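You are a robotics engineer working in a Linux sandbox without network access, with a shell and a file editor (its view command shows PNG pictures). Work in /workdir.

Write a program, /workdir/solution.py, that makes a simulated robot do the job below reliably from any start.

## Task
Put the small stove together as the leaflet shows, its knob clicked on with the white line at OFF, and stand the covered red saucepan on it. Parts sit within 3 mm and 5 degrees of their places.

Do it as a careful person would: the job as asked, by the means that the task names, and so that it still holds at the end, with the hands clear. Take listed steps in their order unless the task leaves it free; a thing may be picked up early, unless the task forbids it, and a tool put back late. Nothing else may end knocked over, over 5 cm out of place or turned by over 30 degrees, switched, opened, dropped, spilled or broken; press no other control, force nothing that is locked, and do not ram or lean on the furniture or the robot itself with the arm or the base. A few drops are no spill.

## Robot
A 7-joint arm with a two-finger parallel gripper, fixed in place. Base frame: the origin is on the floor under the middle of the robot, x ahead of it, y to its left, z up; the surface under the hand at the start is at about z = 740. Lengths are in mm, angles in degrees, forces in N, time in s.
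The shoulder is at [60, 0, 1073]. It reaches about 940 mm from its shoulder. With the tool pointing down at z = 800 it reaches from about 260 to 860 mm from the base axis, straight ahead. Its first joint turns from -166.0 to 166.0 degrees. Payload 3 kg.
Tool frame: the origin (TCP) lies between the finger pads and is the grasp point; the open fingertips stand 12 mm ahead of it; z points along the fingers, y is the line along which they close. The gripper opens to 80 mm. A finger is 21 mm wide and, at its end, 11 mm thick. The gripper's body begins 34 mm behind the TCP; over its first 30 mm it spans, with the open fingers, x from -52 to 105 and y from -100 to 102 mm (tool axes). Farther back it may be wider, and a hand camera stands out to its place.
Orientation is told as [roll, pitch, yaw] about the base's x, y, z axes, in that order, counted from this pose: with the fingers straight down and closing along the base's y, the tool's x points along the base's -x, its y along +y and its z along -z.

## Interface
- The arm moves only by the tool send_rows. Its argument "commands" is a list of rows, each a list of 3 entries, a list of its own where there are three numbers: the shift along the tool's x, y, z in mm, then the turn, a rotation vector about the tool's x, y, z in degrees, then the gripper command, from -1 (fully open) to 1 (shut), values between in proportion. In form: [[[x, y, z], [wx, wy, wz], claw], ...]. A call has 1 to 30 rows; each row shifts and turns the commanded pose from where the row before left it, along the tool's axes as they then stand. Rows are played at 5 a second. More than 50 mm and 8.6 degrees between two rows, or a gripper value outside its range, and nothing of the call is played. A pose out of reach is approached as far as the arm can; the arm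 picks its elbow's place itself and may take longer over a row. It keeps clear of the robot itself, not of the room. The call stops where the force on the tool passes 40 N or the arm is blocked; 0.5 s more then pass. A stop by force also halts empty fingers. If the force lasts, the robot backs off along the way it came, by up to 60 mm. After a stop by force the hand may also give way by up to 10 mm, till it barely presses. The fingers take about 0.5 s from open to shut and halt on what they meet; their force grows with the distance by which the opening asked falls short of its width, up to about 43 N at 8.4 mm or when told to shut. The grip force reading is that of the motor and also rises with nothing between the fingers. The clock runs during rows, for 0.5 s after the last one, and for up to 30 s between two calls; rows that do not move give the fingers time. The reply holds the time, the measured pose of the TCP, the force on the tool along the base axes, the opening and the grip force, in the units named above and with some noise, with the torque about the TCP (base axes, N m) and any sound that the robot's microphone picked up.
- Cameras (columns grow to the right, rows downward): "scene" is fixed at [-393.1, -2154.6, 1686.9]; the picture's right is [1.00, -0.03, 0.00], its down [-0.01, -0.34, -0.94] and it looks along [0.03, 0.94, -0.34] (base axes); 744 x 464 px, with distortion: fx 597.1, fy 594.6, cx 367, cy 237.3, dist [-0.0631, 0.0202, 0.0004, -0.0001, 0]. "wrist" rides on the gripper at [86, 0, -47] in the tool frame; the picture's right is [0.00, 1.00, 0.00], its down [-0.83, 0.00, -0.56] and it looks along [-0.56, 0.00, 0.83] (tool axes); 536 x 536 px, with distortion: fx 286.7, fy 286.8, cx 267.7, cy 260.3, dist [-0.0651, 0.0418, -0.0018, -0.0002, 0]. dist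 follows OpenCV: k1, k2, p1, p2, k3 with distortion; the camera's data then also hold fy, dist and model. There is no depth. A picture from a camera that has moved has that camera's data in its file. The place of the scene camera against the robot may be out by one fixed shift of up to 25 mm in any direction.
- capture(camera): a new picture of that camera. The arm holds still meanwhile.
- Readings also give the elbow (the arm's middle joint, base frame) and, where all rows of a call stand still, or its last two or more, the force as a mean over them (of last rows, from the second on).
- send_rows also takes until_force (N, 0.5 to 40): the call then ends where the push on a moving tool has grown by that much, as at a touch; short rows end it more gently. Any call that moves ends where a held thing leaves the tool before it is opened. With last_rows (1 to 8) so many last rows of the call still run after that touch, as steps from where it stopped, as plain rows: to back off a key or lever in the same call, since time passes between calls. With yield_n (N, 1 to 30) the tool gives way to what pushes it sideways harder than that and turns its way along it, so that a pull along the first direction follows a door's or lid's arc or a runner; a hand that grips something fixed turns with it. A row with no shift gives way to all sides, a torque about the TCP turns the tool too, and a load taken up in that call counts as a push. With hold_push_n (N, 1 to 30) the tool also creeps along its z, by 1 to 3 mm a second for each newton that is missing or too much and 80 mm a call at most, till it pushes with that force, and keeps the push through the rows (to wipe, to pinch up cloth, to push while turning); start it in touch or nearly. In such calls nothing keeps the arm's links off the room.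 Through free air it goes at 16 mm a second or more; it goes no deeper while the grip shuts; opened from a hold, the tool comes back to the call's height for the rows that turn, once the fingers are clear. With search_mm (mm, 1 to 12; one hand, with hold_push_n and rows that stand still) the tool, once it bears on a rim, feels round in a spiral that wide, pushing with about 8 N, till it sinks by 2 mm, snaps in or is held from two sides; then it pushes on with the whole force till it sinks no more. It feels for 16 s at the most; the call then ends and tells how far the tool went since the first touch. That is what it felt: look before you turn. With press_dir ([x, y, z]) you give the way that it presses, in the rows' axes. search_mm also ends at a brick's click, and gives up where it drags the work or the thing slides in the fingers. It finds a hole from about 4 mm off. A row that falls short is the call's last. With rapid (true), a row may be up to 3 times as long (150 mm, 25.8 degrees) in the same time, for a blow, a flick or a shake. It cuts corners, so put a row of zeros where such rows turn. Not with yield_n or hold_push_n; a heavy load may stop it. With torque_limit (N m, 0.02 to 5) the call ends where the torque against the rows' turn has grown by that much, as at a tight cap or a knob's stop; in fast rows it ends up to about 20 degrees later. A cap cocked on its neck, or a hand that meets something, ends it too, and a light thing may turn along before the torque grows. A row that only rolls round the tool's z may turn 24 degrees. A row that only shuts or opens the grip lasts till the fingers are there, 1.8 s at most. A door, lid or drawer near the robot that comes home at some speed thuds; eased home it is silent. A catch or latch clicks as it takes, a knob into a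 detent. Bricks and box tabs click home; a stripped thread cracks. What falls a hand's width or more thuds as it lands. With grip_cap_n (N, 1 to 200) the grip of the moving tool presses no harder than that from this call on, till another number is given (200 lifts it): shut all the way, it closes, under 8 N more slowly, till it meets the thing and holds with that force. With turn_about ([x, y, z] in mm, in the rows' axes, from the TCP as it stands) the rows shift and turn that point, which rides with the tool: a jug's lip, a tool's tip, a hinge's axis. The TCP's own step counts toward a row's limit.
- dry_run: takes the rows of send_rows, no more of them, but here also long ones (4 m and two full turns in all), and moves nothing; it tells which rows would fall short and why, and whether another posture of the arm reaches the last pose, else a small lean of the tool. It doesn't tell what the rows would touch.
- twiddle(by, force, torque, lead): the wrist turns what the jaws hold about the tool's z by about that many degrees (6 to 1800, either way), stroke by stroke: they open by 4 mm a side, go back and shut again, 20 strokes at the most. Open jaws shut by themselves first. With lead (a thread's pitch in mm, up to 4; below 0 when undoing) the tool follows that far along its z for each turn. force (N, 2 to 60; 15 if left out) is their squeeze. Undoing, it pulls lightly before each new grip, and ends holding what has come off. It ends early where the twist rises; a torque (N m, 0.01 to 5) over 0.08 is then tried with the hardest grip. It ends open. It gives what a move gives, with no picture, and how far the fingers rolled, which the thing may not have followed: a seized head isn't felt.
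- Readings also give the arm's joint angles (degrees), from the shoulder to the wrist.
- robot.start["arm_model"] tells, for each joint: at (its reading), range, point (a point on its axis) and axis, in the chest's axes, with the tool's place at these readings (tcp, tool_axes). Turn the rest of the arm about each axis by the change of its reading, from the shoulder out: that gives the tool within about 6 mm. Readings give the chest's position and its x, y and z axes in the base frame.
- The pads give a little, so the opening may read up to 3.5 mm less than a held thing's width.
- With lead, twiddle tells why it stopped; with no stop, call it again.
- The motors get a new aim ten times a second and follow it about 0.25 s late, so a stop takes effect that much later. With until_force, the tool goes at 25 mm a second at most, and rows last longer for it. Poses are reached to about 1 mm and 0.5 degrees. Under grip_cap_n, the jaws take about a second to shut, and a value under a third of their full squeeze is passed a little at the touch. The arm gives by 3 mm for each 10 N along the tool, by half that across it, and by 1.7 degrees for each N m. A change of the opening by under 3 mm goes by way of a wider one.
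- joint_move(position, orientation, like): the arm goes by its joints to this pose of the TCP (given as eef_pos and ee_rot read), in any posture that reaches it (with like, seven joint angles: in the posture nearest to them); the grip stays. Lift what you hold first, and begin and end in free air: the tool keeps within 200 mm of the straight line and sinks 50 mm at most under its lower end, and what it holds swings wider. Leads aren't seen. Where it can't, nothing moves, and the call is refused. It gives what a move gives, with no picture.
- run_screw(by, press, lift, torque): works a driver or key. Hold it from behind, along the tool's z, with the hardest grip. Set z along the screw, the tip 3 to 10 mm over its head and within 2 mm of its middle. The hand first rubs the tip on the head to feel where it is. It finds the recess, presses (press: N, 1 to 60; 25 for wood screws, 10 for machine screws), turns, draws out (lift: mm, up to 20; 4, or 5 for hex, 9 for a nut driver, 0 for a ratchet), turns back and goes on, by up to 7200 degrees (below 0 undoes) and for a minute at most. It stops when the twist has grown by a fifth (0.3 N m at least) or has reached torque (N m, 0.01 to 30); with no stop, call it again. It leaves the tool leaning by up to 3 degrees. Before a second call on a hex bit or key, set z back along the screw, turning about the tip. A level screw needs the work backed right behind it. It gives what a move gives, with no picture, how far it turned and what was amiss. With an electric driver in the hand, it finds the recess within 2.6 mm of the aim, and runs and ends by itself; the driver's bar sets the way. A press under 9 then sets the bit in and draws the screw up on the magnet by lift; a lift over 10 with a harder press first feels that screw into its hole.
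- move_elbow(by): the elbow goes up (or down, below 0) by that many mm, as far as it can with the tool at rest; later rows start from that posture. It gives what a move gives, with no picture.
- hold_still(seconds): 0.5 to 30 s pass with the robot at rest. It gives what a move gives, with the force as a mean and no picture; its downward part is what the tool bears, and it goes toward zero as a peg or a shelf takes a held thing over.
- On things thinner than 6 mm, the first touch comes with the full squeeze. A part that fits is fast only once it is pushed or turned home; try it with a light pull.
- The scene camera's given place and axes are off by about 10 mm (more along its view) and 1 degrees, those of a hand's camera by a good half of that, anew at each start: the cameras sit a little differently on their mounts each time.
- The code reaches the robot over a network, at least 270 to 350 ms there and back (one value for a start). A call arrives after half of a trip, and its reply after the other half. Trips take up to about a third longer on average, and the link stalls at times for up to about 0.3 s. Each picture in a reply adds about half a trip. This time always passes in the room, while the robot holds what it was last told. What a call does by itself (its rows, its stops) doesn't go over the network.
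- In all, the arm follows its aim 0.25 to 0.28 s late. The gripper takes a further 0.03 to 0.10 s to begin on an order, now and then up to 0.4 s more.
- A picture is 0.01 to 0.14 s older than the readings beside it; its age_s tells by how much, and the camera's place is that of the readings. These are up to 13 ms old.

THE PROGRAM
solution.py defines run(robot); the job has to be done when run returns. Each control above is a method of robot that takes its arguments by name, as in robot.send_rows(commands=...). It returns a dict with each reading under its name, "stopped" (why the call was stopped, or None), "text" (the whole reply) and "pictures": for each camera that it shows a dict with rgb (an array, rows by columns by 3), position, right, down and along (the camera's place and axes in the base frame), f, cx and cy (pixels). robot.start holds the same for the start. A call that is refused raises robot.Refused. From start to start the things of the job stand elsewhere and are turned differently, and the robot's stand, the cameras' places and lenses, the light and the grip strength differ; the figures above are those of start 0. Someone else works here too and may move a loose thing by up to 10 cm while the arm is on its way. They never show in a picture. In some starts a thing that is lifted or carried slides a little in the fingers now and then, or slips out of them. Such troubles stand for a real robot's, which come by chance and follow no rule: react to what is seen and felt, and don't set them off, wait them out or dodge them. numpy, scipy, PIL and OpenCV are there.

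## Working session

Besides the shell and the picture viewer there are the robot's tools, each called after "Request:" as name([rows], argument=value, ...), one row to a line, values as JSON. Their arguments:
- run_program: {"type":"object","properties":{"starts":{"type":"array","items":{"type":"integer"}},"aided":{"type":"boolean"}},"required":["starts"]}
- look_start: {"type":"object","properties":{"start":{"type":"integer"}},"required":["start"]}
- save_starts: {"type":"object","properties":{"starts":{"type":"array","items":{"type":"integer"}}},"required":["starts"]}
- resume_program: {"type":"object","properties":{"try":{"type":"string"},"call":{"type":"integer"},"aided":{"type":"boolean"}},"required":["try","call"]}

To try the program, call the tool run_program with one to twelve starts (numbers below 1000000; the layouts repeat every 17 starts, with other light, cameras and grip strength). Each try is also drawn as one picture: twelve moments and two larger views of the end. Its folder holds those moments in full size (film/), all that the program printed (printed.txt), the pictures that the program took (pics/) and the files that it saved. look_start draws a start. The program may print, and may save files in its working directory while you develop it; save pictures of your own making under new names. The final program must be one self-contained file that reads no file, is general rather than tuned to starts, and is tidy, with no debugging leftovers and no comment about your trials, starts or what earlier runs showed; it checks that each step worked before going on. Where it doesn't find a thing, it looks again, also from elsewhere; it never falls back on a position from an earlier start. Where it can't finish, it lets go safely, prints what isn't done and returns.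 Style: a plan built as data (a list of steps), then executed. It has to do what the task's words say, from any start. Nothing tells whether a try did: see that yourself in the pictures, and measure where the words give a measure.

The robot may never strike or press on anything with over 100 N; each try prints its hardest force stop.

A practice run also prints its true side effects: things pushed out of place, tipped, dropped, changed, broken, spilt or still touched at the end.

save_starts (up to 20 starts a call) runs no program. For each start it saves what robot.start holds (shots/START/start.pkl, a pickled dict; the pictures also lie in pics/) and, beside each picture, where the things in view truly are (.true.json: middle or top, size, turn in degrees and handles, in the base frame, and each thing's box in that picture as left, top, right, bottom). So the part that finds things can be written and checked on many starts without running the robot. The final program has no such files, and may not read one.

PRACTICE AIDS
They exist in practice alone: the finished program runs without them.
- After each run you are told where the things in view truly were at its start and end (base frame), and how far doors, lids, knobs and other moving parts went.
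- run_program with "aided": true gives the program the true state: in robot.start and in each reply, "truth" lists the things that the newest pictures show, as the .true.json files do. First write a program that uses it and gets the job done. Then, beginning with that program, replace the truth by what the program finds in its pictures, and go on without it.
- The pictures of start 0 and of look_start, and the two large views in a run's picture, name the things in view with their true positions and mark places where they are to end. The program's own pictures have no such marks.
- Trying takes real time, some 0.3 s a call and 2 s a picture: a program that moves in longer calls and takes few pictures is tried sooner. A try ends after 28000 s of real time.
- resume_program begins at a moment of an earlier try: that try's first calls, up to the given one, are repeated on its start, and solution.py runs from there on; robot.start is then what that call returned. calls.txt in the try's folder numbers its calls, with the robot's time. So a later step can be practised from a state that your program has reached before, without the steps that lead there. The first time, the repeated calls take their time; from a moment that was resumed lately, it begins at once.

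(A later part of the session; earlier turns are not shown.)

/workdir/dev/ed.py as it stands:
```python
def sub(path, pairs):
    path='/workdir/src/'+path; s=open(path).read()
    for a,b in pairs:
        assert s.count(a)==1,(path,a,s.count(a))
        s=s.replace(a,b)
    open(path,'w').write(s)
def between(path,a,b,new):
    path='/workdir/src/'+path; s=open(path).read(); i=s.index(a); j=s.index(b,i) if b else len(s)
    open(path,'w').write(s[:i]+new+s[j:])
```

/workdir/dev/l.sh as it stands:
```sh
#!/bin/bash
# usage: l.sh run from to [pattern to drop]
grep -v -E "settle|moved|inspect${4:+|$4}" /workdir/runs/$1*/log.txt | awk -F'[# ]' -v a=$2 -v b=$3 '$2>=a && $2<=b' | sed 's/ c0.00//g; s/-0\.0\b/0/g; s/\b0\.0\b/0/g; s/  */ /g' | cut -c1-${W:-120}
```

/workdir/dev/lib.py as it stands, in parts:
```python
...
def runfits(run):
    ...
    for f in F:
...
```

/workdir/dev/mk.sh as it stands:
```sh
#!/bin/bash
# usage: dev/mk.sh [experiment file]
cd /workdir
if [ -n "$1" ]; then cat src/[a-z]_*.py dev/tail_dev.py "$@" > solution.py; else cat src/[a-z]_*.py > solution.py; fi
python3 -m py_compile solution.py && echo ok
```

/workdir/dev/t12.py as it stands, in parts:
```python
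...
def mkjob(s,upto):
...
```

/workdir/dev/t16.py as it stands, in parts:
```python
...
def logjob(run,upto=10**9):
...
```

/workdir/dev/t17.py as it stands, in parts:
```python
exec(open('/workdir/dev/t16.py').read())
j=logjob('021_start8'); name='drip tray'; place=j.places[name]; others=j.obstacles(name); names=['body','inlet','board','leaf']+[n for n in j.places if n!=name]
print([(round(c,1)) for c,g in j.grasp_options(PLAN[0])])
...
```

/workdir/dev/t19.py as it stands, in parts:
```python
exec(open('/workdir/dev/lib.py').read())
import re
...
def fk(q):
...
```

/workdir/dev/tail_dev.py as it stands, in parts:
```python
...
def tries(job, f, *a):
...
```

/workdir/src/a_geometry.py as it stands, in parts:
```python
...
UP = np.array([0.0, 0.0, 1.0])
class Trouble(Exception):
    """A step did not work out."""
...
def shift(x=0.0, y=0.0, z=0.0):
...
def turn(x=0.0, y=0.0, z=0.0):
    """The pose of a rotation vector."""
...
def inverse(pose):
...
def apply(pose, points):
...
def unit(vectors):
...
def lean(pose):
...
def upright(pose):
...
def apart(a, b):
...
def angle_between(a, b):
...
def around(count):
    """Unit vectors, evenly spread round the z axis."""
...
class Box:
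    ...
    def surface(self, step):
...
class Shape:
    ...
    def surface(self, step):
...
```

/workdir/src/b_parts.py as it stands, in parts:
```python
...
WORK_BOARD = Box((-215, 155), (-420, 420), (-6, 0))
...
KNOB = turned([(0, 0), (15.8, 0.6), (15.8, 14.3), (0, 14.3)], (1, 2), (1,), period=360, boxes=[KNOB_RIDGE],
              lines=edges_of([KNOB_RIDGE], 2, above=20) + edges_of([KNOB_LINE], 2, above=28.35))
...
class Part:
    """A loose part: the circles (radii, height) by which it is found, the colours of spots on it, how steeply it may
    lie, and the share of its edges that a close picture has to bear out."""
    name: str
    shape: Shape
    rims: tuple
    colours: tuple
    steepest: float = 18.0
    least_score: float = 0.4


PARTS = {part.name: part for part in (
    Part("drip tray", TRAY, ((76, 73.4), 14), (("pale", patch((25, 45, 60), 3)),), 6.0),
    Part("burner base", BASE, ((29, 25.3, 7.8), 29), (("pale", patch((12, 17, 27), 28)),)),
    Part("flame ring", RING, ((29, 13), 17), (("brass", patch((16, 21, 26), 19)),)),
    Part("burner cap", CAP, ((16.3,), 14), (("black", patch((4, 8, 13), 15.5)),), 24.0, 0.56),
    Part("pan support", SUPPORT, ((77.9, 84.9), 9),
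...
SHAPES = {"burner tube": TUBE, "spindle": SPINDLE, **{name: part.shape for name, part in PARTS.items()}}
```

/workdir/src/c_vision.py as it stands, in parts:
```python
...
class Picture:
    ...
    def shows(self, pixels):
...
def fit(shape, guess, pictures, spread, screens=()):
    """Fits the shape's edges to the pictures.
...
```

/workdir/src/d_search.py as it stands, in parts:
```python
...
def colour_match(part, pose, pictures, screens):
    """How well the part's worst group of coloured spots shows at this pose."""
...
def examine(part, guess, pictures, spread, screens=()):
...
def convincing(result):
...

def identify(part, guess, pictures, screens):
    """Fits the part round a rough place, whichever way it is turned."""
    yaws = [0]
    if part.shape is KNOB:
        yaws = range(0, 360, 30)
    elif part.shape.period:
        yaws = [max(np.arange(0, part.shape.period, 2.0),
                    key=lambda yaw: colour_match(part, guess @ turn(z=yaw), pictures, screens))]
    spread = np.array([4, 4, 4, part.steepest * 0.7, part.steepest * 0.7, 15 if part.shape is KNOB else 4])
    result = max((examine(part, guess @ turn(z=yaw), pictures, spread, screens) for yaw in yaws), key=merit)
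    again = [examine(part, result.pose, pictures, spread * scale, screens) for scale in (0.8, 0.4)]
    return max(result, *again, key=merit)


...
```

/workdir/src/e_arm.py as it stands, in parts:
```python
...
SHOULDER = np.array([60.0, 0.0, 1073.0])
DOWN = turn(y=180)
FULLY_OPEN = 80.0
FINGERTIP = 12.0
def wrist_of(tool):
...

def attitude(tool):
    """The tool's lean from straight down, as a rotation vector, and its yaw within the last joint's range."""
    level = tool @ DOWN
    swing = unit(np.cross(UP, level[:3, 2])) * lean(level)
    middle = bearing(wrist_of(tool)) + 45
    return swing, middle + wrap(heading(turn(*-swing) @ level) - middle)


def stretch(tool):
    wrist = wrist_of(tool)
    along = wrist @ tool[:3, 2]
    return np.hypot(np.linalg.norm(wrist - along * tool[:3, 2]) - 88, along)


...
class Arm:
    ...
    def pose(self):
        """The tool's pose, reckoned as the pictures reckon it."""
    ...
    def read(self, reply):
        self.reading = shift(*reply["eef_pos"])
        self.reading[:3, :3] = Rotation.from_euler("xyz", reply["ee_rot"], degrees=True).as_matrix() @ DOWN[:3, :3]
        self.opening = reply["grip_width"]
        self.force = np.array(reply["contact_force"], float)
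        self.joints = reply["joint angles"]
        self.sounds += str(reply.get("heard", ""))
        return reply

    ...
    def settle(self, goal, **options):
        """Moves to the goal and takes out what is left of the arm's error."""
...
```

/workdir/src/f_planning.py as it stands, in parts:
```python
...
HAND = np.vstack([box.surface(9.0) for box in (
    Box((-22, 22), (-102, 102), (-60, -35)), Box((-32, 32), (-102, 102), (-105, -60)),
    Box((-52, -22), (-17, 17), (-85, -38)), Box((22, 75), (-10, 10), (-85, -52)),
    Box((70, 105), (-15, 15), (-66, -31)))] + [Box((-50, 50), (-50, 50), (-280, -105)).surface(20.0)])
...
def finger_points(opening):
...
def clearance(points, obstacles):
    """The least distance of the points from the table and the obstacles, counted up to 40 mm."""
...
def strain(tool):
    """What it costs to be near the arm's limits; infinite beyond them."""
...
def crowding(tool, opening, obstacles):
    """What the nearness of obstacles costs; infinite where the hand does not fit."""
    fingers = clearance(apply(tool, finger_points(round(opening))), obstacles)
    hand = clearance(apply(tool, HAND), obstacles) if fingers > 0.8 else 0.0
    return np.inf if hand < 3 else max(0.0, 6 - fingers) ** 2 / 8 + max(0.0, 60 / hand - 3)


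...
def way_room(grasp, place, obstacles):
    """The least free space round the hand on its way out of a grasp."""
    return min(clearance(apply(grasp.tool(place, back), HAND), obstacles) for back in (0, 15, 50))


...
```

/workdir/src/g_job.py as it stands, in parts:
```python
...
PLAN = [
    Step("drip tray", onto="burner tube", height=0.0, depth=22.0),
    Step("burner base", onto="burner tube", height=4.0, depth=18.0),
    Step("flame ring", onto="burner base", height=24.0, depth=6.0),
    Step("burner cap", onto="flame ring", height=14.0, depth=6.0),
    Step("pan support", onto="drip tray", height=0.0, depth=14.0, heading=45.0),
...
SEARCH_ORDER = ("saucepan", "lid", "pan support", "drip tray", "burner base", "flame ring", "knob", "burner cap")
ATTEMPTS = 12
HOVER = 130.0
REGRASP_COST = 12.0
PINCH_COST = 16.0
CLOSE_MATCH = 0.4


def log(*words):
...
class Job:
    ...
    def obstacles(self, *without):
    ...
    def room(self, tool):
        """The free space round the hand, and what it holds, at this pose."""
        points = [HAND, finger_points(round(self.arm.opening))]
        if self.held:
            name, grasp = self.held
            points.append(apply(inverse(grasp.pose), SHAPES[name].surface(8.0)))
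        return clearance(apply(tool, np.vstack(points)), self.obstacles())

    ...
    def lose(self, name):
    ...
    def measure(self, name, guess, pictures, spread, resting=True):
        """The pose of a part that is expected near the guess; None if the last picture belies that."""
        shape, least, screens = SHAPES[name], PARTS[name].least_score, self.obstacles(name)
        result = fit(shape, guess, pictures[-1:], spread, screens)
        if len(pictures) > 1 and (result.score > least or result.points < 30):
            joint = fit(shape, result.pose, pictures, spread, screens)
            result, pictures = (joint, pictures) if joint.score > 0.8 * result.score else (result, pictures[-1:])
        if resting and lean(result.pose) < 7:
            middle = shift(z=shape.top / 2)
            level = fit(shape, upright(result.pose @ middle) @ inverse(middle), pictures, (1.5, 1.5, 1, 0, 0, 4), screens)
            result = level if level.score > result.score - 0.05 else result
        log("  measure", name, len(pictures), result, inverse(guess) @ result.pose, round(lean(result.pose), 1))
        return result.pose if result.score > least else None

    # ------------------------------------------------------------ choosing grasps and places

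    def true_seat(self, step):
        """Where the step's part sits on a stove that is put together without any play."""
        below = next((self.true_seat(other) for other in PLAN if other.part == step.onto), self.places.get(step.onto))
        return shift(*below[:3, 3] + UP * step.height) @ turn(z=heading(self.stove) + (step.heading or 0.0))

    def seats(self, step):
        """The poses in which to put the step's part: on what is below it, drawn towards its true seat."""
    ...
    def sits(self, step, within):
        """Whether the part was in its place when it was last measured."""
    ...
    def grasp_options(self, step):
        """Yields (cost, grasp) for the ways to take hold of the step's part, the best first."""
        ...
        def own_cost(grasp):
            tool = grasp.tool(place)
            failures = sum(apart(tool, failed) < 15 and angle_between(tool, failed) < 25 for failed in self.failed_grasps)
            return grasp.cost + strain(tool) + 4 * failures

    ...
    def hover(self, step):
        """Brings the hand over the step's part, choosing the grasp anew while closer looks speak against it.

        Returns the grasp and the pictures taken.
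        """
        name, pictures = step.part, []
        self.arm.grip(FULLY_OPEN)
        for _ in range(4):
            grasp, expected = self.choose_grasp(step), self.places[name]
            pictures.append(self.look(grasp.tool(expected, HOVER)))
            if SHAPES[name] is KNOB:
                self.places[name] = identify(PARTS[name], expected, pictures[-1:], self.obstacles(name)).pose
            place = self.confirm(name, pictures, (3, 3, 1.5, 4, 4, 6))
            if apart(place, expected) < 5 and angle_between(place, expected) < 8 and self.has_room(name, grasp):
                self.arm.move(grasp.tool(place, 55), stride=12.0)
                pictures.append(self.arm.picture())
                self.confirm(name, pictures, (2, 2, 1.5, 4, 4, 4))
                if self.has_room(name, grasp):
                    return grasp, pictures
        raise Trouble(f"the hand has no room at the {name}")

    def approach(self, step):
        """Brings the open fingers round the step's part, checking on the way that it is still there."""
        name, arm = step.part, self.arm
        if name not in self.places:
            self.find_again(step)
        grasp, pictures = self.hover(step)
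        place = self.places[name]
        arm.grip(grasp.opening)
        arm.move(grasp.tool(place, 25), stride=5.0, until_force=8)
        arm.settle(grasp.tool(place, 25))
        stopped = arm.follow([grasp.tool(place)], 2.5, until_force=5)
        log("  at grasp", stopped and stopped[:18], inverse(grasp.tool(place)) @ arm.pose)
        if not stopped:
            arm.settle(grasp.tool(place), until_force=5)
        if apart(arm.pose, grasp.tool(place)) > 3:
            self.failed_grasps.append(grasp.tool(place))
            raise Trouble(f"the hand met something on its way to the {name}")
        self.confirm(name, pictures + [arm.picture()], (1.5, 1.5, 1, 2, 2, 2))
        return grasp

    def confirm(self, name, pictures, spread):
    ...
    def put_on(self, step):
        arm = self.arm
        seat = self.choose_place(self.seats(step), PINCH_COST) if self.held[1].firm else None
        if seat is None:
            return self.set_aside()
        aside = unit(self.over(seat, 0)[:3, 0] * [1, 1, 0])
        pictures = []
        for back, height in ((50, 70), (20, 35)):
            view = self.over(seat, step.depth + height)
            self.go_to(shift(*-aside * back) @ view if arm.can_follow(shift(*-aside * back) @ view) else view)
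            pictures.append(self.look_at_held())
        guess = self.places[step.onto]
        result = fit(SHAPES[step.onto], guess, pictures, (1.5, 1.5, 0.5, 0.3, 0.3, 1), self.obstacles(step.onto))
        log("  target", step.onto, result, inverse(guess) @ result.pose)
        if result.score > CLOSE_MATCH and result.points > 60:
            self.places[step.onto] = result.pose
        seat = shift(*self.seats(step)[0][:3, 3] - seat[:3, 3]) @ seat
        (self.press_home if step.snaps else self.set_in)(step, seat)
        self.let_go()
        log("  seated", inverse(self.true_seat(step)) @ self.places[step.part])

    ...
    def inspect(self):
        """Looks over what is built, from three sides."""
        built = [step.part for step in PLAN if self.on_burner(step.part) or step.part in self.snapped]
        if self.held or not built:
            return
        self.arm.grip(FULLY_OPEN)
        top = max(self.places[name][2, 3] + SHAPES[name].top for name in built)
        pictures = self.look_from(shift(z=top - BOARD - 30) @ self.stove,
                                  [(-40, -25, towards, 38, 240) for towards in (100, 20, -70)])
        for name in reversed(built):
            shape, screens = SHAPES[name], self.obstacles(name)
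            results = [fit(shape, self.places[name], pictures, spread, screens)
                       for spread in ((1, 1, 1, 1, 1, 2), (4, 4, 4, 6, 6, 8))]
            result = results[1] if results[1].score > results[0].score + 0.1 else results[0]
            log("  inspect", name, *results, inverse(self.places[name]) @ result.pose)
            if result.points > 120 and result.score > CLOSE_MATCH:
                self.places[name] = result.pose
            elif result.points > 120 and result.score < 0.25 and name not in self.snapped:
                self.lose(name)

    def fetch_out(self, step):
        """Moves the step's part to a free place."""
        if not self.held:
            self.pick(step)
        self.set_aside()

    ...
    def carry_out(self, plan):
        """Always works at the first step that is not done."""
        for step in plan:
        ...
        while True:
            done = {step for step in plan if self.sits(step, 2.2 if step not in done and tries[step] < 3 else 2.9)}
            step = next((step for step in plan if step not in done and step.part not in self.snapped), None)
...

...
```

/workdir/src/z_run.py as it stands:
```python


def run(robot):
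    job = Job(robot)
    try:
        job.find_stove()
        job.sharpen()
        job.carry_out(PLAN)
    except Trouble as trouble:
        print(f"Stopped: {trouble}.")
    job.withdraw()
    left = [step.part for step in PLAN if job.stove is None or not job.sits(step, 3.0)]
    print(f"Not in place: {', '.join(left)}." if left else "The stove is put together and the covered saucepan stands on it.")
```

View /workdir/runs/021_start7/film/09_607s.png

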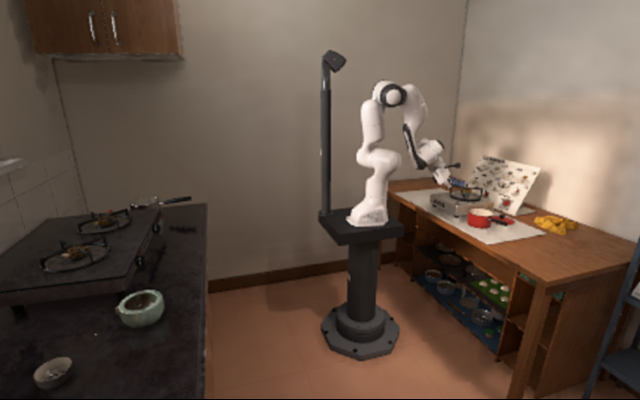

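```bash
cd /workdir && cat > dev/t20.py <<'E'
src=open('/workdir/dev/t19.py').read().split('R=[]')[0]; exec(src)
def frame(tool,swivel,n=4):
    hub,z=wrist_of(tool),tool[:3,2]; forearm=hub
    for _ in range(n):
        side=unit(np.cross(forearm,z)); centre=hub+88*np.cross(side,z)
        d=np.linalg.norm(centre); way=centre/d
        bend=np.degrees(np.arccos(np.clip((d*d+393**2-327**2)/(2*d*393),-1,1)))+12
        forearm=apply(turn(*way*swivel)@turn(*unit(np.cross(UP,way))*bend),way)
    return centre+SHOULDER,side
R=[]
for f in glob.glob('/workdir/runs/*/arm.txt'):
    for l in open(f):
        m=re.match(r'#(\d+) \d+r (\[.*?\]) (\[.*?\]) F.*? q(\[.*?\])',l)
        if not m: continue
        p,r,q=map(eval,m.groups()[1:]); J,tcp=fk(q)
        if p[2]>830: continue
        tool=shift(*p); tool[:3,:3]=Rotation.from_euler('xyz',r,degrees=True).as_matrix()@DOWN[:3,:3]
        w=wrist_of(tool); side=unit(np.cross(w,tool[:3,2]))
        dv=lambda s:np.degrees(np.arctan2(np.cross(side,s)@-tool[:3,2],side@s))
        W=J[5][0]-SHOULDER; E=J[3][0]-SHOULDER; way=unit(W); up=unit(UP-way*way[2]); e=E-way*(E@way)
        R.append((dv(J[5][1]),*[dv(frame(tool,s)[1]) for s in (-20,0,20)],np.degrees(np.arctan2(np.cross(up,e)@way,up@e)),q[5],lean(tool@DOWN),np.linalg.norm(frame(tool,0)[0]-J[5][0])))
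R=np.array(R); R=R[np.argsort(-abs(R[:,0]-R[:,2]))]
_,i=np.unique(np.round(R[:,[2,6]]/4),axis=0,return_index=True); print(R[np.sort(i)][:30].round(0))
E
python3 dev/t20.py
```

```text
[[-23. -23.   0.  24. -20.  36.   0.  36.]
 [ -9. -12.  11.  29. -18.  34.  10.  32.]
 [ -9. -12.  11.  28. -18.  34.  10.  31.]
 [ 66. 168.  85.  68.   9.  23.  24.  28.]
 [ 73. 168.  92.  72.   5.  19.  24.  27.]
 [-11. -27.   7.  34. -10.  22.   4.  28.]
 [ 69. 169.  86.  70.   4.  18.  24.  26.]
 [ 63. 166.  79.  66.   9.  23.  24.  24.]
 [ 62. 168.  78.  65.   9.  22.  24.  23.]
 [ -3.  -9.  12.  27. -14.  42.  19.  22.]
 [-11. -13.   1.  14. -16.  32.  23.  18.]
 [ -2.  -8.   9.  24. -12.  51.  20.  16.]
 [ 58. 118.  69.  62.   9.  23.  24.  16.]
 [ -8. -14.   2.  18. -12.  45.   3.  15.]
 [ -9. -12.   1.  13. -15.  36.  22.  16.]
 [ 12.  -7.   3.  13.  19.  60.   6.  14.]
 [ 23.  16.  30.  39. -11.  47.  38.  12.]
 [ 22.  15.  30.  39. -11.  48.  38.  12.]
 [  0. -16.  -6.   7.   9.  44.  10.   9.]
 [ 48.  28.  53.  56.  -3.  22.  24.   8.]
 [ 38.   6.  33.  43.   9.  36.  24.   8.]
 [  4. -10.  -0.  10.   8.  48.   9.   7.]
 [ 40.   9.  36.  45.   9.  34.  24.   7.]
 [ 45.  19.  48.  54.  -2.  24.  24.   6.]
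 [ -7.  -9.  -3.   4. -11.  80.  17.   6.]
 [ 42.  10.  38.  46.   9.  33.  24.   5.]
 [ 40.  14.  43.  51.  -1.  27.  24.   3.]]
```

```bash
cd /workdir && cat > dev/t21.py <<'E'
exec(open('/workdir/dev/lib.py').read())
for run in ('018_start2','018_start7','018_start10','021_start5','021_start7','021_start8','021_start10'):
    F=runfits(run); L=open(f'/workdir/runs/{run}/log.txt').read().split('\n'); import re
    S={}
    for l in L:
        m=re.match(r'#(\d+) +measure (.*) \d \[s(\S+) ',l)
        if m: S[(int(m[1]),m[2])]=float(m[3])
    for f in F:
        s=S.get((f['call'],f['name']),1)
        if s<0.58:
            p=f['load']()[-1]; part=PARTS[f['name']]; pose=f['pose'] if f['pose'] is not None else f['guess']
            r=fit(part.shape,pose,[p],(1,1,1,2,2,2) if f['pose'] is not None else f['spread'])
            c=[colour_match(replace(part,colours=(g,)),r.pose,[p],()) for g in part.colours]
            print(run[4:],f['call'],f['name'],len(f['pics']),'w',round(p.opening),s,'ok' if f['pose'] is not None else 'NONE','| single',round(r.score,2),r.points,np.round(c,2))
E
python3 dev/t21.py
```

```text
Traceback (most recent call last):
  File "/workdir/dev/t21.py", line 3, in <module>
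    F=runfits(run); L=open(f'/workdir/runs/{run}/log.txt').read().split('\n'); import re
  File "<string>", line 28, in runfits
IndexError: list index out of range
```

```bash
cd /workdir && ls runs/0{18,19,20,21}*/{fits.pkl,log.txt} 2>/dev/null; sed -i "s/for run in (.*/for run in ('021_start5','021_start7','021_start8','021_start10'):/" dev/t21.py; python3 dev/t21.py
```

```text
runs/018_start10/fits.pkl
runs/018_start10/log.txt
runs/018_start2/fits.pkl
runs/018_start2/log.txt
runs/021_start10/fits.pkl
runs/021_start10/log.txt
runs/021_start5/fits.pkl
runs/021_start5/log.txt
runs/021_start7/fits.pkl
runs/021_start7/log.txt
runs/021_start8/fits.pkl
runs/021_start8/log.txt
start5 139 flame ring 3 w 80 0.55 ok | single 0.55 343 [0.87]
start5 152 flame ring 1 w 56 0.55 ok | single 0.54 271 [0.82]
start5 170 burner cap 3 w 50 0.55 NONE | single 0.55 132 [0.9]
start5 197 burner cap 1 w 80 0.43 NONE | single 0.42 55 [0.97]
start5 222 burner cap 1 w 80 0.37 NONE | single 0.38 55 [1.]
start5 250 burner cap 1 w 80 0.31 NONE | single 0.31 55 [1.]
start5 275 burner cap 1 w 80 0.45 NONE | single 0.44 55 [0.97]
start5 300 burner cap 1 w 80 0.42 NONE | single 0.39 54 [0.98]
start5 328 burner cap 1 w 80 0.43 NONE | single 0.41 54 [0.89]
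start5 353 burner cap 1 w 80 0.34 NONE | single 0.34 54 [0.96]
start5 378 burner cap 1 w 80 0.38 NONE | single 0.39 56 [0.96]
start5 406 burner cap 1 w 80 0.4 NONE | single 0.4 56 [0.88]
start5 431 burner cap 1 w 80 0.38 NONE | single 0.37 56 [0.96]
start5 456 burner cap 1 w 80 0.42 NONE | single 0.37 56 [0.96]
start7 138 flame ring 2 w 80 0.57 ok | single 0.55 312 [0.91]
start7 277 knob 3 w 28 0.56 ok | single 0.66 220 [0.94 1.   1.  ]
start7 370 saucepan 1 w 18 0.43 ok | single 0.47 172 [1. 1.]
start8 97 drip tray 2 w 80 0.34 NONE | single 0.05 381 [0.94]
start10 98 drip tray 3 w 11 0.52 ok | single 0.13 287 [0.94]
start10 106 drip tray 1 w 80 0.04 NONE | single 0.04 397 [0.99]
start10 211 flame ring 2 w 80 0.53 ok | single 0.57 196 [1.]
```

```bash
cd /workdir && cat > dev/e1.py <<'E'
exec(open('/workdir/dev/ed.py').read())
sub('b_parts.py',[('''    """A loose part: the circles (radii, height) by which it is found, the colours of spots on it, how steeply it may
    lie, and the share of its edges that a close picture has to bear out."""''','''    """A loose part: the circles (radii, height) by which it is found, the colours of spots on it, and how steeply it
    may lie."""'''),('    least_score: float = 0.4\n',''),(', 24.0, 0.56)',', 24.0)')])
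sub('d_search.py',[('''def identify(''','''def borne_out(result):
    """Whether a close fit shows the part: by most of its edges, or by fewer and its colours."""
    return result.score > 0.56 or (result.score > 0.36 and convincing(result))


def identify(''')])
sub('e_arm.py',[('''def attitude(tool):''','''def wrist_frame(tool, swing):
    """Where the arm's wrist lies, with the elbow swung off the top by an angle.  y is the axis of the sixth joint."""
    hub = forearm = wrist_of(tool)
    for _ in range(4):
        axis = unit(np.cross(forearm, tool[:3, 2]))
        centre = hub + WRIST_OFFSET * np.cross(axis, tool[:3, 2])
        span = np.linalg.norm(centre)
        bend = np.degrees(np.arccos(min(1.0, (span ** 2 + FOREARM ** 2 - UPPER_ARM ** 2) / (2 * span * FOREARM))))
        forearm = apply(turn(*unit(centre) * swing) @ turn(*unit(np.cross(UP, centre)) * (bend + 12)), centre)
    along = unit(forearm - axis * (forearm @ axis))
    frame = shift(*centre + SHOULDER)
    frame[:3, :3] = np.c_[np.cross(axis, along), axis, along]
    return frame


def attitude(tool):'''),('''DOWN = turn(y=180)
''','''UPPER_ARM, FOREARM, WRIST_OFFSET = 327.0, 393.0, 88.0
DOWN = turn(y=180)
'''),('tool[:3, 2]) - 88, along)','tool[:3, 2]) - WRIST_OFFSET, along)'),
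('''        self.force = np.array(reply["contact_force"], float)
''','''        self.force = np.array(reply["contact_force"], float)
        self.leaning = "leant on" in reply["text"]
''')])
sub('f_planning.py',[('''

@cache''','''
WRIST = np.vstack([around(12)[:, [0, 2, 1]] * radius + (0, y, 0) for y, radius in (
    (-55, 30), (-45, 52), (-15, 52), (15, 52), (45, 52), (70, 52), (95, 50), (115, 46), (130, 25))]
    + [Box((-28, 28), (60, 120), (-160, -50)).surface(30.0)])


def hand_points(tool):
    """Points on the hand and on the wrist, wherever the elbow may have drifted to."""
    return np.vstack([apply(tool, HAND)] + [apply(wrist_frame(tool, swing), WRIST) for swing in (-20, 0, 20)])


@cache'''),
('''    fingers = clearance(apply(tool, finger_points(round(opening))), obstacles)
    hand = clearance(apply(tool, HAND), obstacles) if''','''    fingers = clearance(apply(shift(z=1.5) @ tool, finger_points(round(opening))), obstacles)
    hand = clearance(hand_points(tool), obstacles) if'''),
('''    return min(clearance(apply(grasp.tool(place, back), HAND), obstacles) for back in (0, 15, 50))''',
'''    points = [hand_points(grasp.tool(place))] + [apply(grasp.tool(place, back), HAND) for back in (15, 50)]
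    return clearance(np.vstack(points), obstacles)''')])
sub('g_job.py',[('''        points = [HAND, finger_points(round(self.arm.opening))]
''','''        points = [finger_points(round(self.arm.opening))]
'''),('clearance(apply(tool, np.vstack(points)), self.obstacles())','clearance(np.vstack([apply(tool, np.vstack(points)), hand_points(tool)]), self.obstacles())'),
('''            failures = sum(apart(tool, failed) < 15 and angle_between(tool, failed) < 25 for failed in self.failed_grasps)
            return grasp.cost + strain(tool) + 4 * failures''','''            failures = sum(3.0 * (apart(tool, failed) < 15 and angle_between(tool, failed) < 25)
                           + 1.5 * (np.linalg.norm(wrist_of(tool) - wrist_of(failed)) < 25) for failed in self.failed_grasps)
            return grasp.cost + strain(tool) + failures'''),
('''        if not stopped:
            arm.settle(grasp.tool(place), until_force=5)
        if apart(arm.pose, grasp.tool(place)) > 3:''','''        if not stopped and not arm.leaning:
            arm.settle(grasp.tool(place), until_force=5)
        if arm.leaning or apart(arm.pose, grasp.tool(place)) > 3:'''),
('''            if SHAPES[name] is KNOB:
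                self.places[name] = identify(PARTS[name], expected, pictures[-1:], self.obstacles(name)).pose
            place = self.confirm(name, pictures, (3, 3, 1.5, 4, 4, 6))''','''            spread, screens = (3, 3, 1.5, 4, 4, 6), self.obstacles(name)
            if SHAPES[name] is KNOB or fit(SHAPES[name], expected, pictures[-1:], spread, screens).score < GOOD_MATCH:
                self.places[name] = identify(PARTS[name], expected, pictures[-1:], screens).pose
            place = self.confirm(name, pictures, spread)'''),
('CLOSE_MATCH = 0.4\n','CLOSE_MATCH = 0.4\nGOOD_MATCH = 0.6\n'),
])
between('g_job.py','        shape, least, screens = SHAPES[name]','    # ------------------------------------------------------------ choosing','''        part, screens = PARTS[name], self.obstacles(name)
        result = examine(part, guess, pictures[-1:], spread, screens)
        if result.points >= 30 and not borne_out(result):
            log("  measure", name, "last only", result, inverse(guess) @ result.pose)
            return None
        if len(pictures) > 1:
            joint = examine(part, result.pose, pictures, spread, screens)
            result, pictures = (joint, pictures) if joint.score > 0.8 * result.score else (result, pictures[-1:])
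        if resting and lean(result.pose) < 7:
            middle = shift(z=part.shape.top / 2)
            level = upright(result.pose @ middle) @ inverse(middle)
            level = examine(part, level, pictures, (1.5, 1.5, 1, 0, 0, 4), screens)
            result = level if level.score > result.score - 0.05 else result
        log("  measure", name, len(pictures), result, inverse(guess) @ result.pose, round(lean(result.pose), 1))
        return result.pose if result.score > 0.3 else None

''')
E
python3 dev/e1.py && cat > dev/t22.py <<'E'
exec(open('/workdir/dev/t16.py').read().split('if len(sys.argv)')[0])
t=time.time()
for s in (0,1,2,3,4,5,6,7,9,11,12,13,15,8,10):
    o=[]
    for k,st in enumerate(PLAN):
        if s in (8,10):
            j=logjob(f'021_start{s}',80)
            for q in PLAN[:k]: j.places[q.part]=j.true_seat(q)
        else: j=mkjob(s,k)
        if st.part not in j.places: o.append('--'); continue
        c,g=next(j.grasp_options(st),(np.inf,None))
        o.append(f"{c:5.1f}/{lean(j.places[st.part]@g.pose@DOWN):2.0f}" if g else 'NONE')
    print(s,*o,round(time.time()-t),flush=True)
E
python3 dev/t22.py
```

```text
0   2.5/24   0.0/ 0   8.2/29   0.1/ 2   0.0/ 0  19.3/27   1.2/ 0   0.5/10 39
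1   1.8/24   0.0/14   1.5/10   0.2/ 2   0.0/ 0  18.5/14   1.3/ 0   0.4/10 67
2   0.8/24   0.0/12   0.0/15   2.7/ 5   0.1/ 3   8.4/37   1.3/ 0   0.4/10 73
3   0.9/23   0.5/ 5   5.6/14   0.1/ 2   0.0/ 0  14.3/46   1.3/ 0   0.0/ 1 77
4   1.2/23   0.0/ 1   0.0/ 1   0.5/ 8   0.0/ 1  11.4/40   1.3/ 0   0.4/10 82
5   2.0/23   0.0/ 1   0.6/ 8   3.0/ 8   0.5/10  25.0/14   1.5/ 0   0.5/10 115
6   0.8/24   0.0/10   0.0/ 2   0.5/ 3   0.0/ 0  18.9/24   1.3/ 0   0.5/10 151
7   1.8/24   3.3/23   0.0/ 1   0.1/21   0.0/ 3   1.5/10   1.3/ 0   0.4/10 154
9   1.5/23   0.0/ 0   0.5/10 --   0.0/ 0   4.4/ 1   1.1/ 0   0.0/ 0 159
11   1.5/24   0.0/11   0.0/ 1   3.3/11   0.0/ 0   4.1/30   1.3/ 0   0.4/10 164
12   1.1/24   0.0/ 0   2.5/20   0.1/32   0.2/ 0   8.4/38   1.3/ 0   0.4/10 169
13   1.6/24   0.0/ 1   0.0/ 0   0.1/ 3   0.0/ 3  19.1/27   1.3/ 0   0.5/10 194
15   1.0/24   0.0/ 0  10.9/45   0.1/22   0.0/ 3   9.0/11   1.3/ 0   0.0/ 0 197
8   1.8/24   0.0/ 0   1.7/12   0.1/ 3   0.4/ 3  32.5/14   1.4/ 0   0.4/10 229
10   0.7/24   0.0/ 1   2.6/ 9   0.1/ 6   0.0/ 0  25.5/13   1.3/ 0   0.4/10 258
```

```bash
cd /workdir && cat > dev/t23.py <<'E'
exec(open('/workdir/dev/t16.py').read().split('if len(sys.argv)')[0])
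rng=np.random.default_rng(1); k=int(sys.argv[1]); st=PLAN[k]; name=st.part
for s in (0,1,2,3,4,5,6,7,9,11,12,13,15,8,10):
    o=[]
    j=logjob(f'021_start{s}',80) if s in (8,10) else mkjob(s,0)
    for q in PLAN[:k]: j.places[q.part]=j.true_seat(q)
    if name not in j.places: continue
    p0=j.places[name]; others=j.obstacles(name); others=[x for x in others if x[0] is not WORK_BOARD]
    for _ in range(400):
        a=rng.uniform(0,360); d=rng.uniform(30,100)
        p=shift(*turn(z=a)[:3,0]*d)@upright(p0); p[2,3]=746
        loc=apply(inverse(j.stove),p[:3,3])
        if loc[0]<-215+SHAPES[name].radius*.3 or clearance(apply(shift(z=3)@p,SHAPES[name].surface(6)),others)<5: continue
        j.places[name]=p
        c,g=next(j.grasp_options(st),(np.inf,None))
        o.append(f"{c:4.1f}" if g else 'NONE')
        if len(o)==int(sys.argv[2]): break
    print(s,*o,flush=True)
E
(python3 dev/t23.py 0 12 > /tmp/a0 &  python3 dev/t23.py 4 8 > /tmp/a4; wait; python3 dev/t23.py 6 6 > /tmp/a6 & python3 dev/t23.py 7 6 > /tmp/a7; wait); paste /tmp/a0 /tmp/a4; paste /tmp/a6 /tmp/a7
```

```text
0  2.3  1.4  1.0  2.2  2.3  2.3  4.8  1.0  2.3  1.0  2.7  1.0	0  0.0  0.0  0.0  0.0  0.0  0.0  0.0  0.0
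1  1.0  1.0  1.0  1.1  1.0  1.0  2.3  1.0  1.0  1.0  1.0  1.0	1  0.0  0.0  0.0  0.0  0.3  0.0  0.5  0.0
2  1.0  1.5  1.0  1.0  2.3  2.3  1.0  1.3  2.3  2.3  1.0  1.0	2  0.0  0.0  0.0  0.0  0.0  0.0  0.0  0.5
3  2.3  2.3  1.0  1.0  1.0  1.0  2.3  1.0  2.8  2.3  2.8  4.7	3  0.0 NONE  0.8  0.5  0.0  0.0  2.9  2.3
4  2.3  2.3  1.0  1.1  2.3  2.3  2.3  1.0  2.3  4.8  3.0  2.3	4  0.0  0.0  0.0  0.0  0.0  0.0  0.0  0.0
5  2.3  1.6  1.0  1.0  2.3  2.3  2.3  1.0  1.0  2.3  1.0  2.1	5  1.7  0.0  1.0  3.4  2.6  0.0  0.2  0.0
6  2.3  2.3  2.3  1.0  2.3  1.0  1.0  2.3  2.3  2.3  1.0  1.0	6  0.0  0.0  0.0  0.0  0.0  0.0  0.0  0.0
7  1.0  1.0  1.0  1.0  2.3  1.0  1.0  1.0  2.3  1.0  1.0  1.0	7  0.0  0.0  0.0  0.0  0.0  0.0  0.0  0.0
9  1.0  4.7  1.0  1.0  1.0  1.0  2.3  1.0  2.3  2.3  2.3  1.0	9  0.0  0.0  0.0  0.0  0.0  0.0  0.0  0.0
11  2.3  2.3  2.3  1.0  1.0  4.8  4.8  2.1  2.3  4.7  4.7  2.3	11  3.4  1.8  0.0  0.0  1.6  6.0  0.0  0.0
12  2.3  2.3  2.3  2.3  2.3  2.3  2.3  2.3  2.3  2.3  2.3  2.3	12  0.5  0.7  0.5  0.0  6.2  0.5  0.5  0.0
13  1.0  2.3  1.0  1.0  1.0  1.0  3.2  2.3  2.3  1.2  1.0  2.3	13  0.0  0.0  0.0  0.0  0.0  0.0  0.0  0.0
15  2.3  2.3  1.0  1.0  1.0  2.3  1.0  1.0  1.0  1.9  2.3  1.0	15  0.0  0.0  1.1  0.0  0.0  0.0  0.0  2.8
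8  1.0  2.3  2.3  2.3  2.3  1.0  1.3  4.7  2.3  2.3  2.3  4.6	8  1.9  2.7  0.9  0.5  2.5  0.5  0.0  0.0
10  1.0  1.0  2.3  2.3  1.0  2.3  2.3  2.3  2.3  1.0  2.3  3.0	10  0.0  0.5  0.6  0.6  0.1  0.0  0.0  0.1
0  1.3  1.2  1.2  1.2  1.1  1.2	0  0.3  0.0  0.3  0.0  0.0  0.5
1  1.3  1.3  1.3  1.2  1.2  1.3	1  0.5  0.4  0.4  0.0  0.0  0.5
2  1.3  1.2  1.2  1.4  1.2  1.3	2  0.6  0.4  0.5  0.0  0.0  0.3
3  1.4  1.3  1.3  1.2  1.4  1.3	3  0.5  0.4  0.3  0.0  0.0  0.0
4  1.3  1.2  1.3  1.3  1.3  1.3	4  0.0  0.2  0.0  0.5  0.0  0.0
5  1.4  1.5  1.4  1.4  1.4  1.5	5  0.4  0.0  0.0  0.0  0.0  0.5
6  1.3  1.3  1.2  1.3  1.3  1.3	6  0.0  0.0  0.0  0.4  0.4  0.0
7  1.2  1.2  1.2  1.3  1.2  1.3	7  0.0  0.0  0.0  0.5  0.5  0.0
9  1.1  1.1  1.1  1.1  1.1  1.1	9  0.0  0.0  0.0  0.0  0.0  0.0
11  1.3  1.3  1.3  1.3  1.3  1.3	11  0.5  0.0  0.0  0.5  0.4  0.9
12  1.3  1.3  1.3  1.3  1.3  1.3	12  0.0  0.5  0.5  0.3  0.0  0.5
13  1.2  1.3  1.2  1.2  1.2  1.3	13  0.3  0.0  0.0  0.3  0.6  0.3
15  1.3  1.3  1.2  1.2  1.3  1.2	15  0.0  0.0  0.0  0.0  1.8  0.5
8  1.4  1.4  1.3  1.3  1.3  1.4	8  0.0  0.0  0.0  0.0  0.0  0.5
10  1.3  1.3  1.3  1.3  1.3  1.3	10  0.0  0.3  0.0  0.0  0.0  0.0
```

```bash
cd /workdir && cat > dev/e2.py <<'E'
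exec(open('/workdir/dev/ed.py').read())
between('g_job.py','        guess = self.places[step.onto]\n','        seat = shift(*self.seats(step)','''        self.remeasure(step.onto, pictures, 0.3, 60)
        if any(other.part == step.onto and not self.sits(other, TOLERANCE) for other in PLAN):
            raise Trouble(f"the {step.onto} has shifted")
''')
between('g_job.py','            shape, screens = SHAPES[name], self.obstacles(name)\n            results','    def fetch_out','''            result = self.remeasure(name, pictures, 1.0, 120)
            if result.points > 120 and result.score < 0.25 and name not in self.snapped:
                self.lose(name)

''')
sub('g_job.py',[('''    # ------------------------------------------------------------ choosing grasps''','''    def remeasure(self, name, pictures, tilt, least_points):
        """Measures anew a thing that should not have moved, provided that enough of it shows.  Returns the fit."""
        near, far = (fit(SHAPES[name], self.places[name], pictures, spread, self.obstacles(name))
                     for spread in ((1.2, 1.2, 0.7, tilt, tilt, 1.5), (4, 4, 4 * tilt, 6 * tilt, 6 * tilt, 8)))
        result = far if far.score > near.score + 0.1 else near
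        log("  remeasure", name, near, far, inverse(self.places[name]) @ result.pose)
        if result.points > least_points and result.score > CLOSE_MATCH:
            self.places[name] = result.pose
        return result

    # ------------------------------------------------------------ choosing grasps'''),
('ATTEMPTS = 12\n','TOLERANCE = 2.9\nAIM = 2.2\nATTEMPTS = 12\n'),
('2.2 if step not in done and tries[step] < 3 else 2.9','AIM if step not in done and tries[step] < 3 else TOLERANCE')])
sub('z_run.py',[('job.sits(step, 3.0)','job.sits(step, TOLERANCE)')])
E
python3 dev/e2.py && dev/mk.sh dev/full.py && sed -i 's/settle|moved|inspect/settle|moved/' dev/l.sh
```

```text
ok
```

Request:
run_program(starts=[5,8,9,15], aided=true)

```text
start 5: the program ran to its end; ended at 1512 s after 525 calls; force stops 0; side effects: none; picture: runs/022_start5/film.png
truly, at the start (base frame, mm): small steel stove middle [418.0, 506.0, 794.0], turned -48.0 degrees; drip tray middle [196.0, 627.0, 753.0], turned 132.0 degrees; burner base middle [684.0, 277.0, 761.0], turned 132.0 degrees; brass flame ring middle [765.0, 319.0, 756.0], turned 6.0 degrees; small pan support middle [256.0, 814.0, 778.0], turned 142.0 degrees; red saucepan middle [533.0, 251.0, 787.0], turned -48.0 degrees; red saucepan lid middle [623.0, 405.0, 764.0], turned 132.0 degrees; white work board middle [408.0, 510.0, 743.0], turned -48.0 degrees
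truly, at the end (base frame, mm): small steel stove middle [418.0, 506.0, 794.0], turned -48.0 degrees; drip tray middle [429.0, 529.0, 828.0], turned 157.0 degrees; burner base middle [430.0, 530.0, 840.0], turned 159.0 degrees; brass flame ring middle [429.0, 530.0, 859.0], turned -43.0 degrees; burner cap middle [429.0, 531.0, 871.0], turned -4.0 degrees; small pan support middle [430.0, 531.0, 853.0], turned 132.0 degrees; red saucepan middle [533.0, 251.0, 787.0], turned -48.0 degrees; red saucepan lid middle [623.0, 405.0, 764.0], turned 132.0 degrees; stove knob middle [445.0, 723.0, 760.0], turned 108.0 degrees; white work board middle [408.0, 510.0, 743.0], turned -48.0 degrees
#242 TROUBLE the hand met something on its way to the knob
#264 TROUBLE the hand met something on its way to the knob
#289 TROUBLE the hand met something on its way to the knob
#315 TROUBLE the hand met something on its way to the knob
#338 TROUBLE the hand met something on its way to the knob
#361 TROUBLE the hand met something on its way to the knob
#394 TROUBLE the hand met something on its way to the knob
#417 TROUBLE the hand met something on its way to the knob
#440 TROUBLE the hand met something on its way to the knob
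#462 TROUBLE the hand met something on its way to the knob
#487 TROUBLE the hand met something on its way to the knob
#511 TROUBLE the hand met something on its way to the knob
Stopped: the knob could not be put in its place.
Not in place: knob, saucepan, lid.
cpu 662
tray 1.0/0 | base 0.5/0 | ring 0.5/0 | cap 1.3/0 | support 1.3/0/0d | knob 340.4/-77/156d | saucepan 244.4/-139/-160d | lid 230.3/-203

start 8: the program ran to its end; ended at 805 s after 410 calls; force stops 0; side effects: none; picture: runs/022_start8/film.png
truly, at the start (base frame, mm): small steel stove middle [369.0, 464.0, 794.0], turned -45.0 degrees; drip tray middle [140.0, 572.0, 753.0], turned 135.0 degrees; burner base middle [704.0, 167.0, 755.0], turned -135.0 degrees; brass flame ring middle [747.0, 344.0, 756.0], turned -71.0 degrees; burner cap middle [-5.0, 588.0, 754.0], turned 4.0 degrees; small pan support middle [80.0, 806.0, 777.0], turned 70.0 degrees; red saucepan middle [498.0, 215.0, 787.0], turned -45.0 degrees; red saucepan lid middle [579.0, 374.0, 764.0], turned 135.0 degrees; stove knob middle [450.0, 629.0, 760.0], turned -121.0 degrees; white work board middle [358.0, 467.0, 743.0], turned -45.0 degrees
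truly, at the end (base frame, mm): small steel stove middle [369.0, 463.0, 794.0], turned -45.0 degrees; drip tray middle [379.0, 487.0, 828.0], turned 92.0 degrees; burner base middle [379.0, 489.0, 840.0], turned -89.0 degrees; brass flame ring middle [378.0, 488.0, 859.0], turned -102.0 degrees; small pan support middle [379.0, 489.0, 853.0], turned 45.0 degrees; red saucepan middle [356.0, 540.0, 926.0], turned 115.0 degrees; red saucepan lid middle [380.0, 489.0, 967.0], turned -120.0 degrees; stove knob middle [351.0, 343.0, 837.0], turned -45.0 degrees; white work board middle [358.0, 467.0, 743.0], turned -45.0 degrees
#204 TROUBLE the arm was stopped: stopped in row 16: the held thing left the tool; the commanded pose is now the measured one
The stove is put together and the covered saucepan stands on it.
cpu 236
tray 0.5/0 | base 1.6/0 | ring 1.4/0 | cap 1.3/0 | support 1.6/0/0d | knob 0.9/0/0d | saucepan 1.3/0/0d | lid 1.8/0

start 9: the program ran to its end; ended at 1014 s after 493 calls; force stops 0; side effects: none; picture: runs/022_start9/film.png
truly, at the start (base frame, mm): small steel stove middle [477.0, -35.0, 794.0], turned -91.0 degrees; drip tray middle [374.0, 232.0, 753.0], turned -167.0 degrees; burner base middle [496.0, -249.0, 761.0], turned -85.0 degrees; brass flame ring middle [667.0, -479.0, 750.0], turned -22.0 degrees; burner cap middle [300.0, 390.0, 754.0], turned -134.0 degrees; small pan support middle [595.0, 334.0, 778.0], turned 88.0 degrees; red saucepan middle [349.0, -378.0, 787.0], turned -78.0 degrees; red saucepan lid middle [623.0, -278.0, 764.0], turned 73.0 degrees; stove knob middle [627.0, 154.0, 760.0], turned -74.0 degrees; white work board middle [472.0, -25.0, 743.0], turned -91.0 degrees
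truly, at the end (base frame, mm): small steel stove middle [477.0, -35.0, 794.0], turned -91.0 degrees; drip tray middle [501.0, -25.0, 828.0], turned -138.0 degrees; burner base middle [496.0, -249.0, 761.0], turned -85.0 degrees; brass flame ring middle [667.0, -479.0, 750.0], turned -22.0 degrees; burner cap middle [300.0, 390.0, 754.0], turned -134.0 degrees; small pan support middle [595.0, 334.0, 778.0], turned 88.0 degrees; red saucepan middle [349.0, -378.0, 787.0], turned -78.0 degrees; red saucepan lid middle [623.0, -278.0, 764.0], turned 73.0 degrees; stove knob middle [627.0, 154.0, 760.0], turned -74.0 degrees; white work board middle [472.0, -25.0, 743.0], turned -91.0 degrees
#107 TROUBLE the burner base is not where it was
#140 TROUBLE the burner base is not where it was
#175 TROUBLE the burner base is not where it was
#208 TROUBLE the burner base is not where it was
#241 TROUBLE the burner base is not where it was
#274 TROUBLE the burner base is not where it was
#309 TROUBLE the burner base is not where it was
#342 TROUBLE the burner base is not where it was
#375 TROUBLE the burner base is not where it was
#408 TROUBLE the burner base is not where it was
#441 TROUBLE the burner base is not where it was
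#479 TROUBLE the burner base is not where it was
Stopped: the burner base could not be put in its place.
Not in place: burner base, flame ring, burner cap, pan support, knob, saucepan, lid.
cpu 257
tray 0.8/0 | base 223.6/-79 | ring 482.8/-109 | cap 461.8/-117 | support 371.3/-75/-1d | knob 360.0/-77/17d | saucepan 338.6/-139/-147d | lid 280.2/-203

start 15: the program ran to its end; ended at 730 s after 383 calls; force stops 0; side effects: none; picture: runs/022_start15/film.png
truly, at the start (base frame, mm): small steel stove middle [469.0, 356.0, 794.0], turned -45.0 degrees; drip tray middle [194.0, 473.0, 753.0], turned -168.0 degrees; burner base middle [776.0, 99.0, 761.0], turned -178.0 degrees; brass flame ring middle [920.0, 182.0, 750.0], turned 153.0 degrees; small pan support middle [267.0, 734.0, 777.0], turned -18.0 degrees; red saucepan middle [597.0, 107.0, 787.0], turned -45.0 degrees; red saucepan lid middle [733.0, 280.0, 764.0], turned -166.0 degrees; stove knob middle [563.0, 575.0, 754.0], turned -47.0 degrees
truly, at the end (base frame, mm): small steel stove middle [469.0, 356.0, 794.0], turned -45.0 degrees; drip tray middle [479.0, 381.0, 828.0], turned 133.0 degrees; burner base middle [480.0, 380.0, 840.0], turned -147.0 degrees; brass flame ring middle [479.0, 379.0, 859.0], turned 78.0 degrees; small pan support middle [480.0, 380.0, 853.0], turned -45.0 degrees; red saucepan middle [456.0, 433.0, 926.0], turned 115.0 degrees; red saucepan lid middle [480.0, 381.0, 967.0], turned -136.0 degrees; stove knob middle [450.0, 236.0, 837.0], turned -46.0 degrees; white work board middle [458.0, 360.0, 743.0], turned -45.0 degrees
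#79 TROUBLE the arm was stopped: stopped in row 1: the held thing left the tool; the commanded pose is now the measured one
#350 TROUBLE the lid did not go into its place
The stove is put together and the covered saucepan stands on it.
cpu 135
tray 0.7/0 | base 0.8/0 | ring 1.4/0 | cap 1.6/0 | support 0.8/0/0d | knob 0.6/0/-1d | saucepan 1.3/0/0d | lid 1.0/0
```

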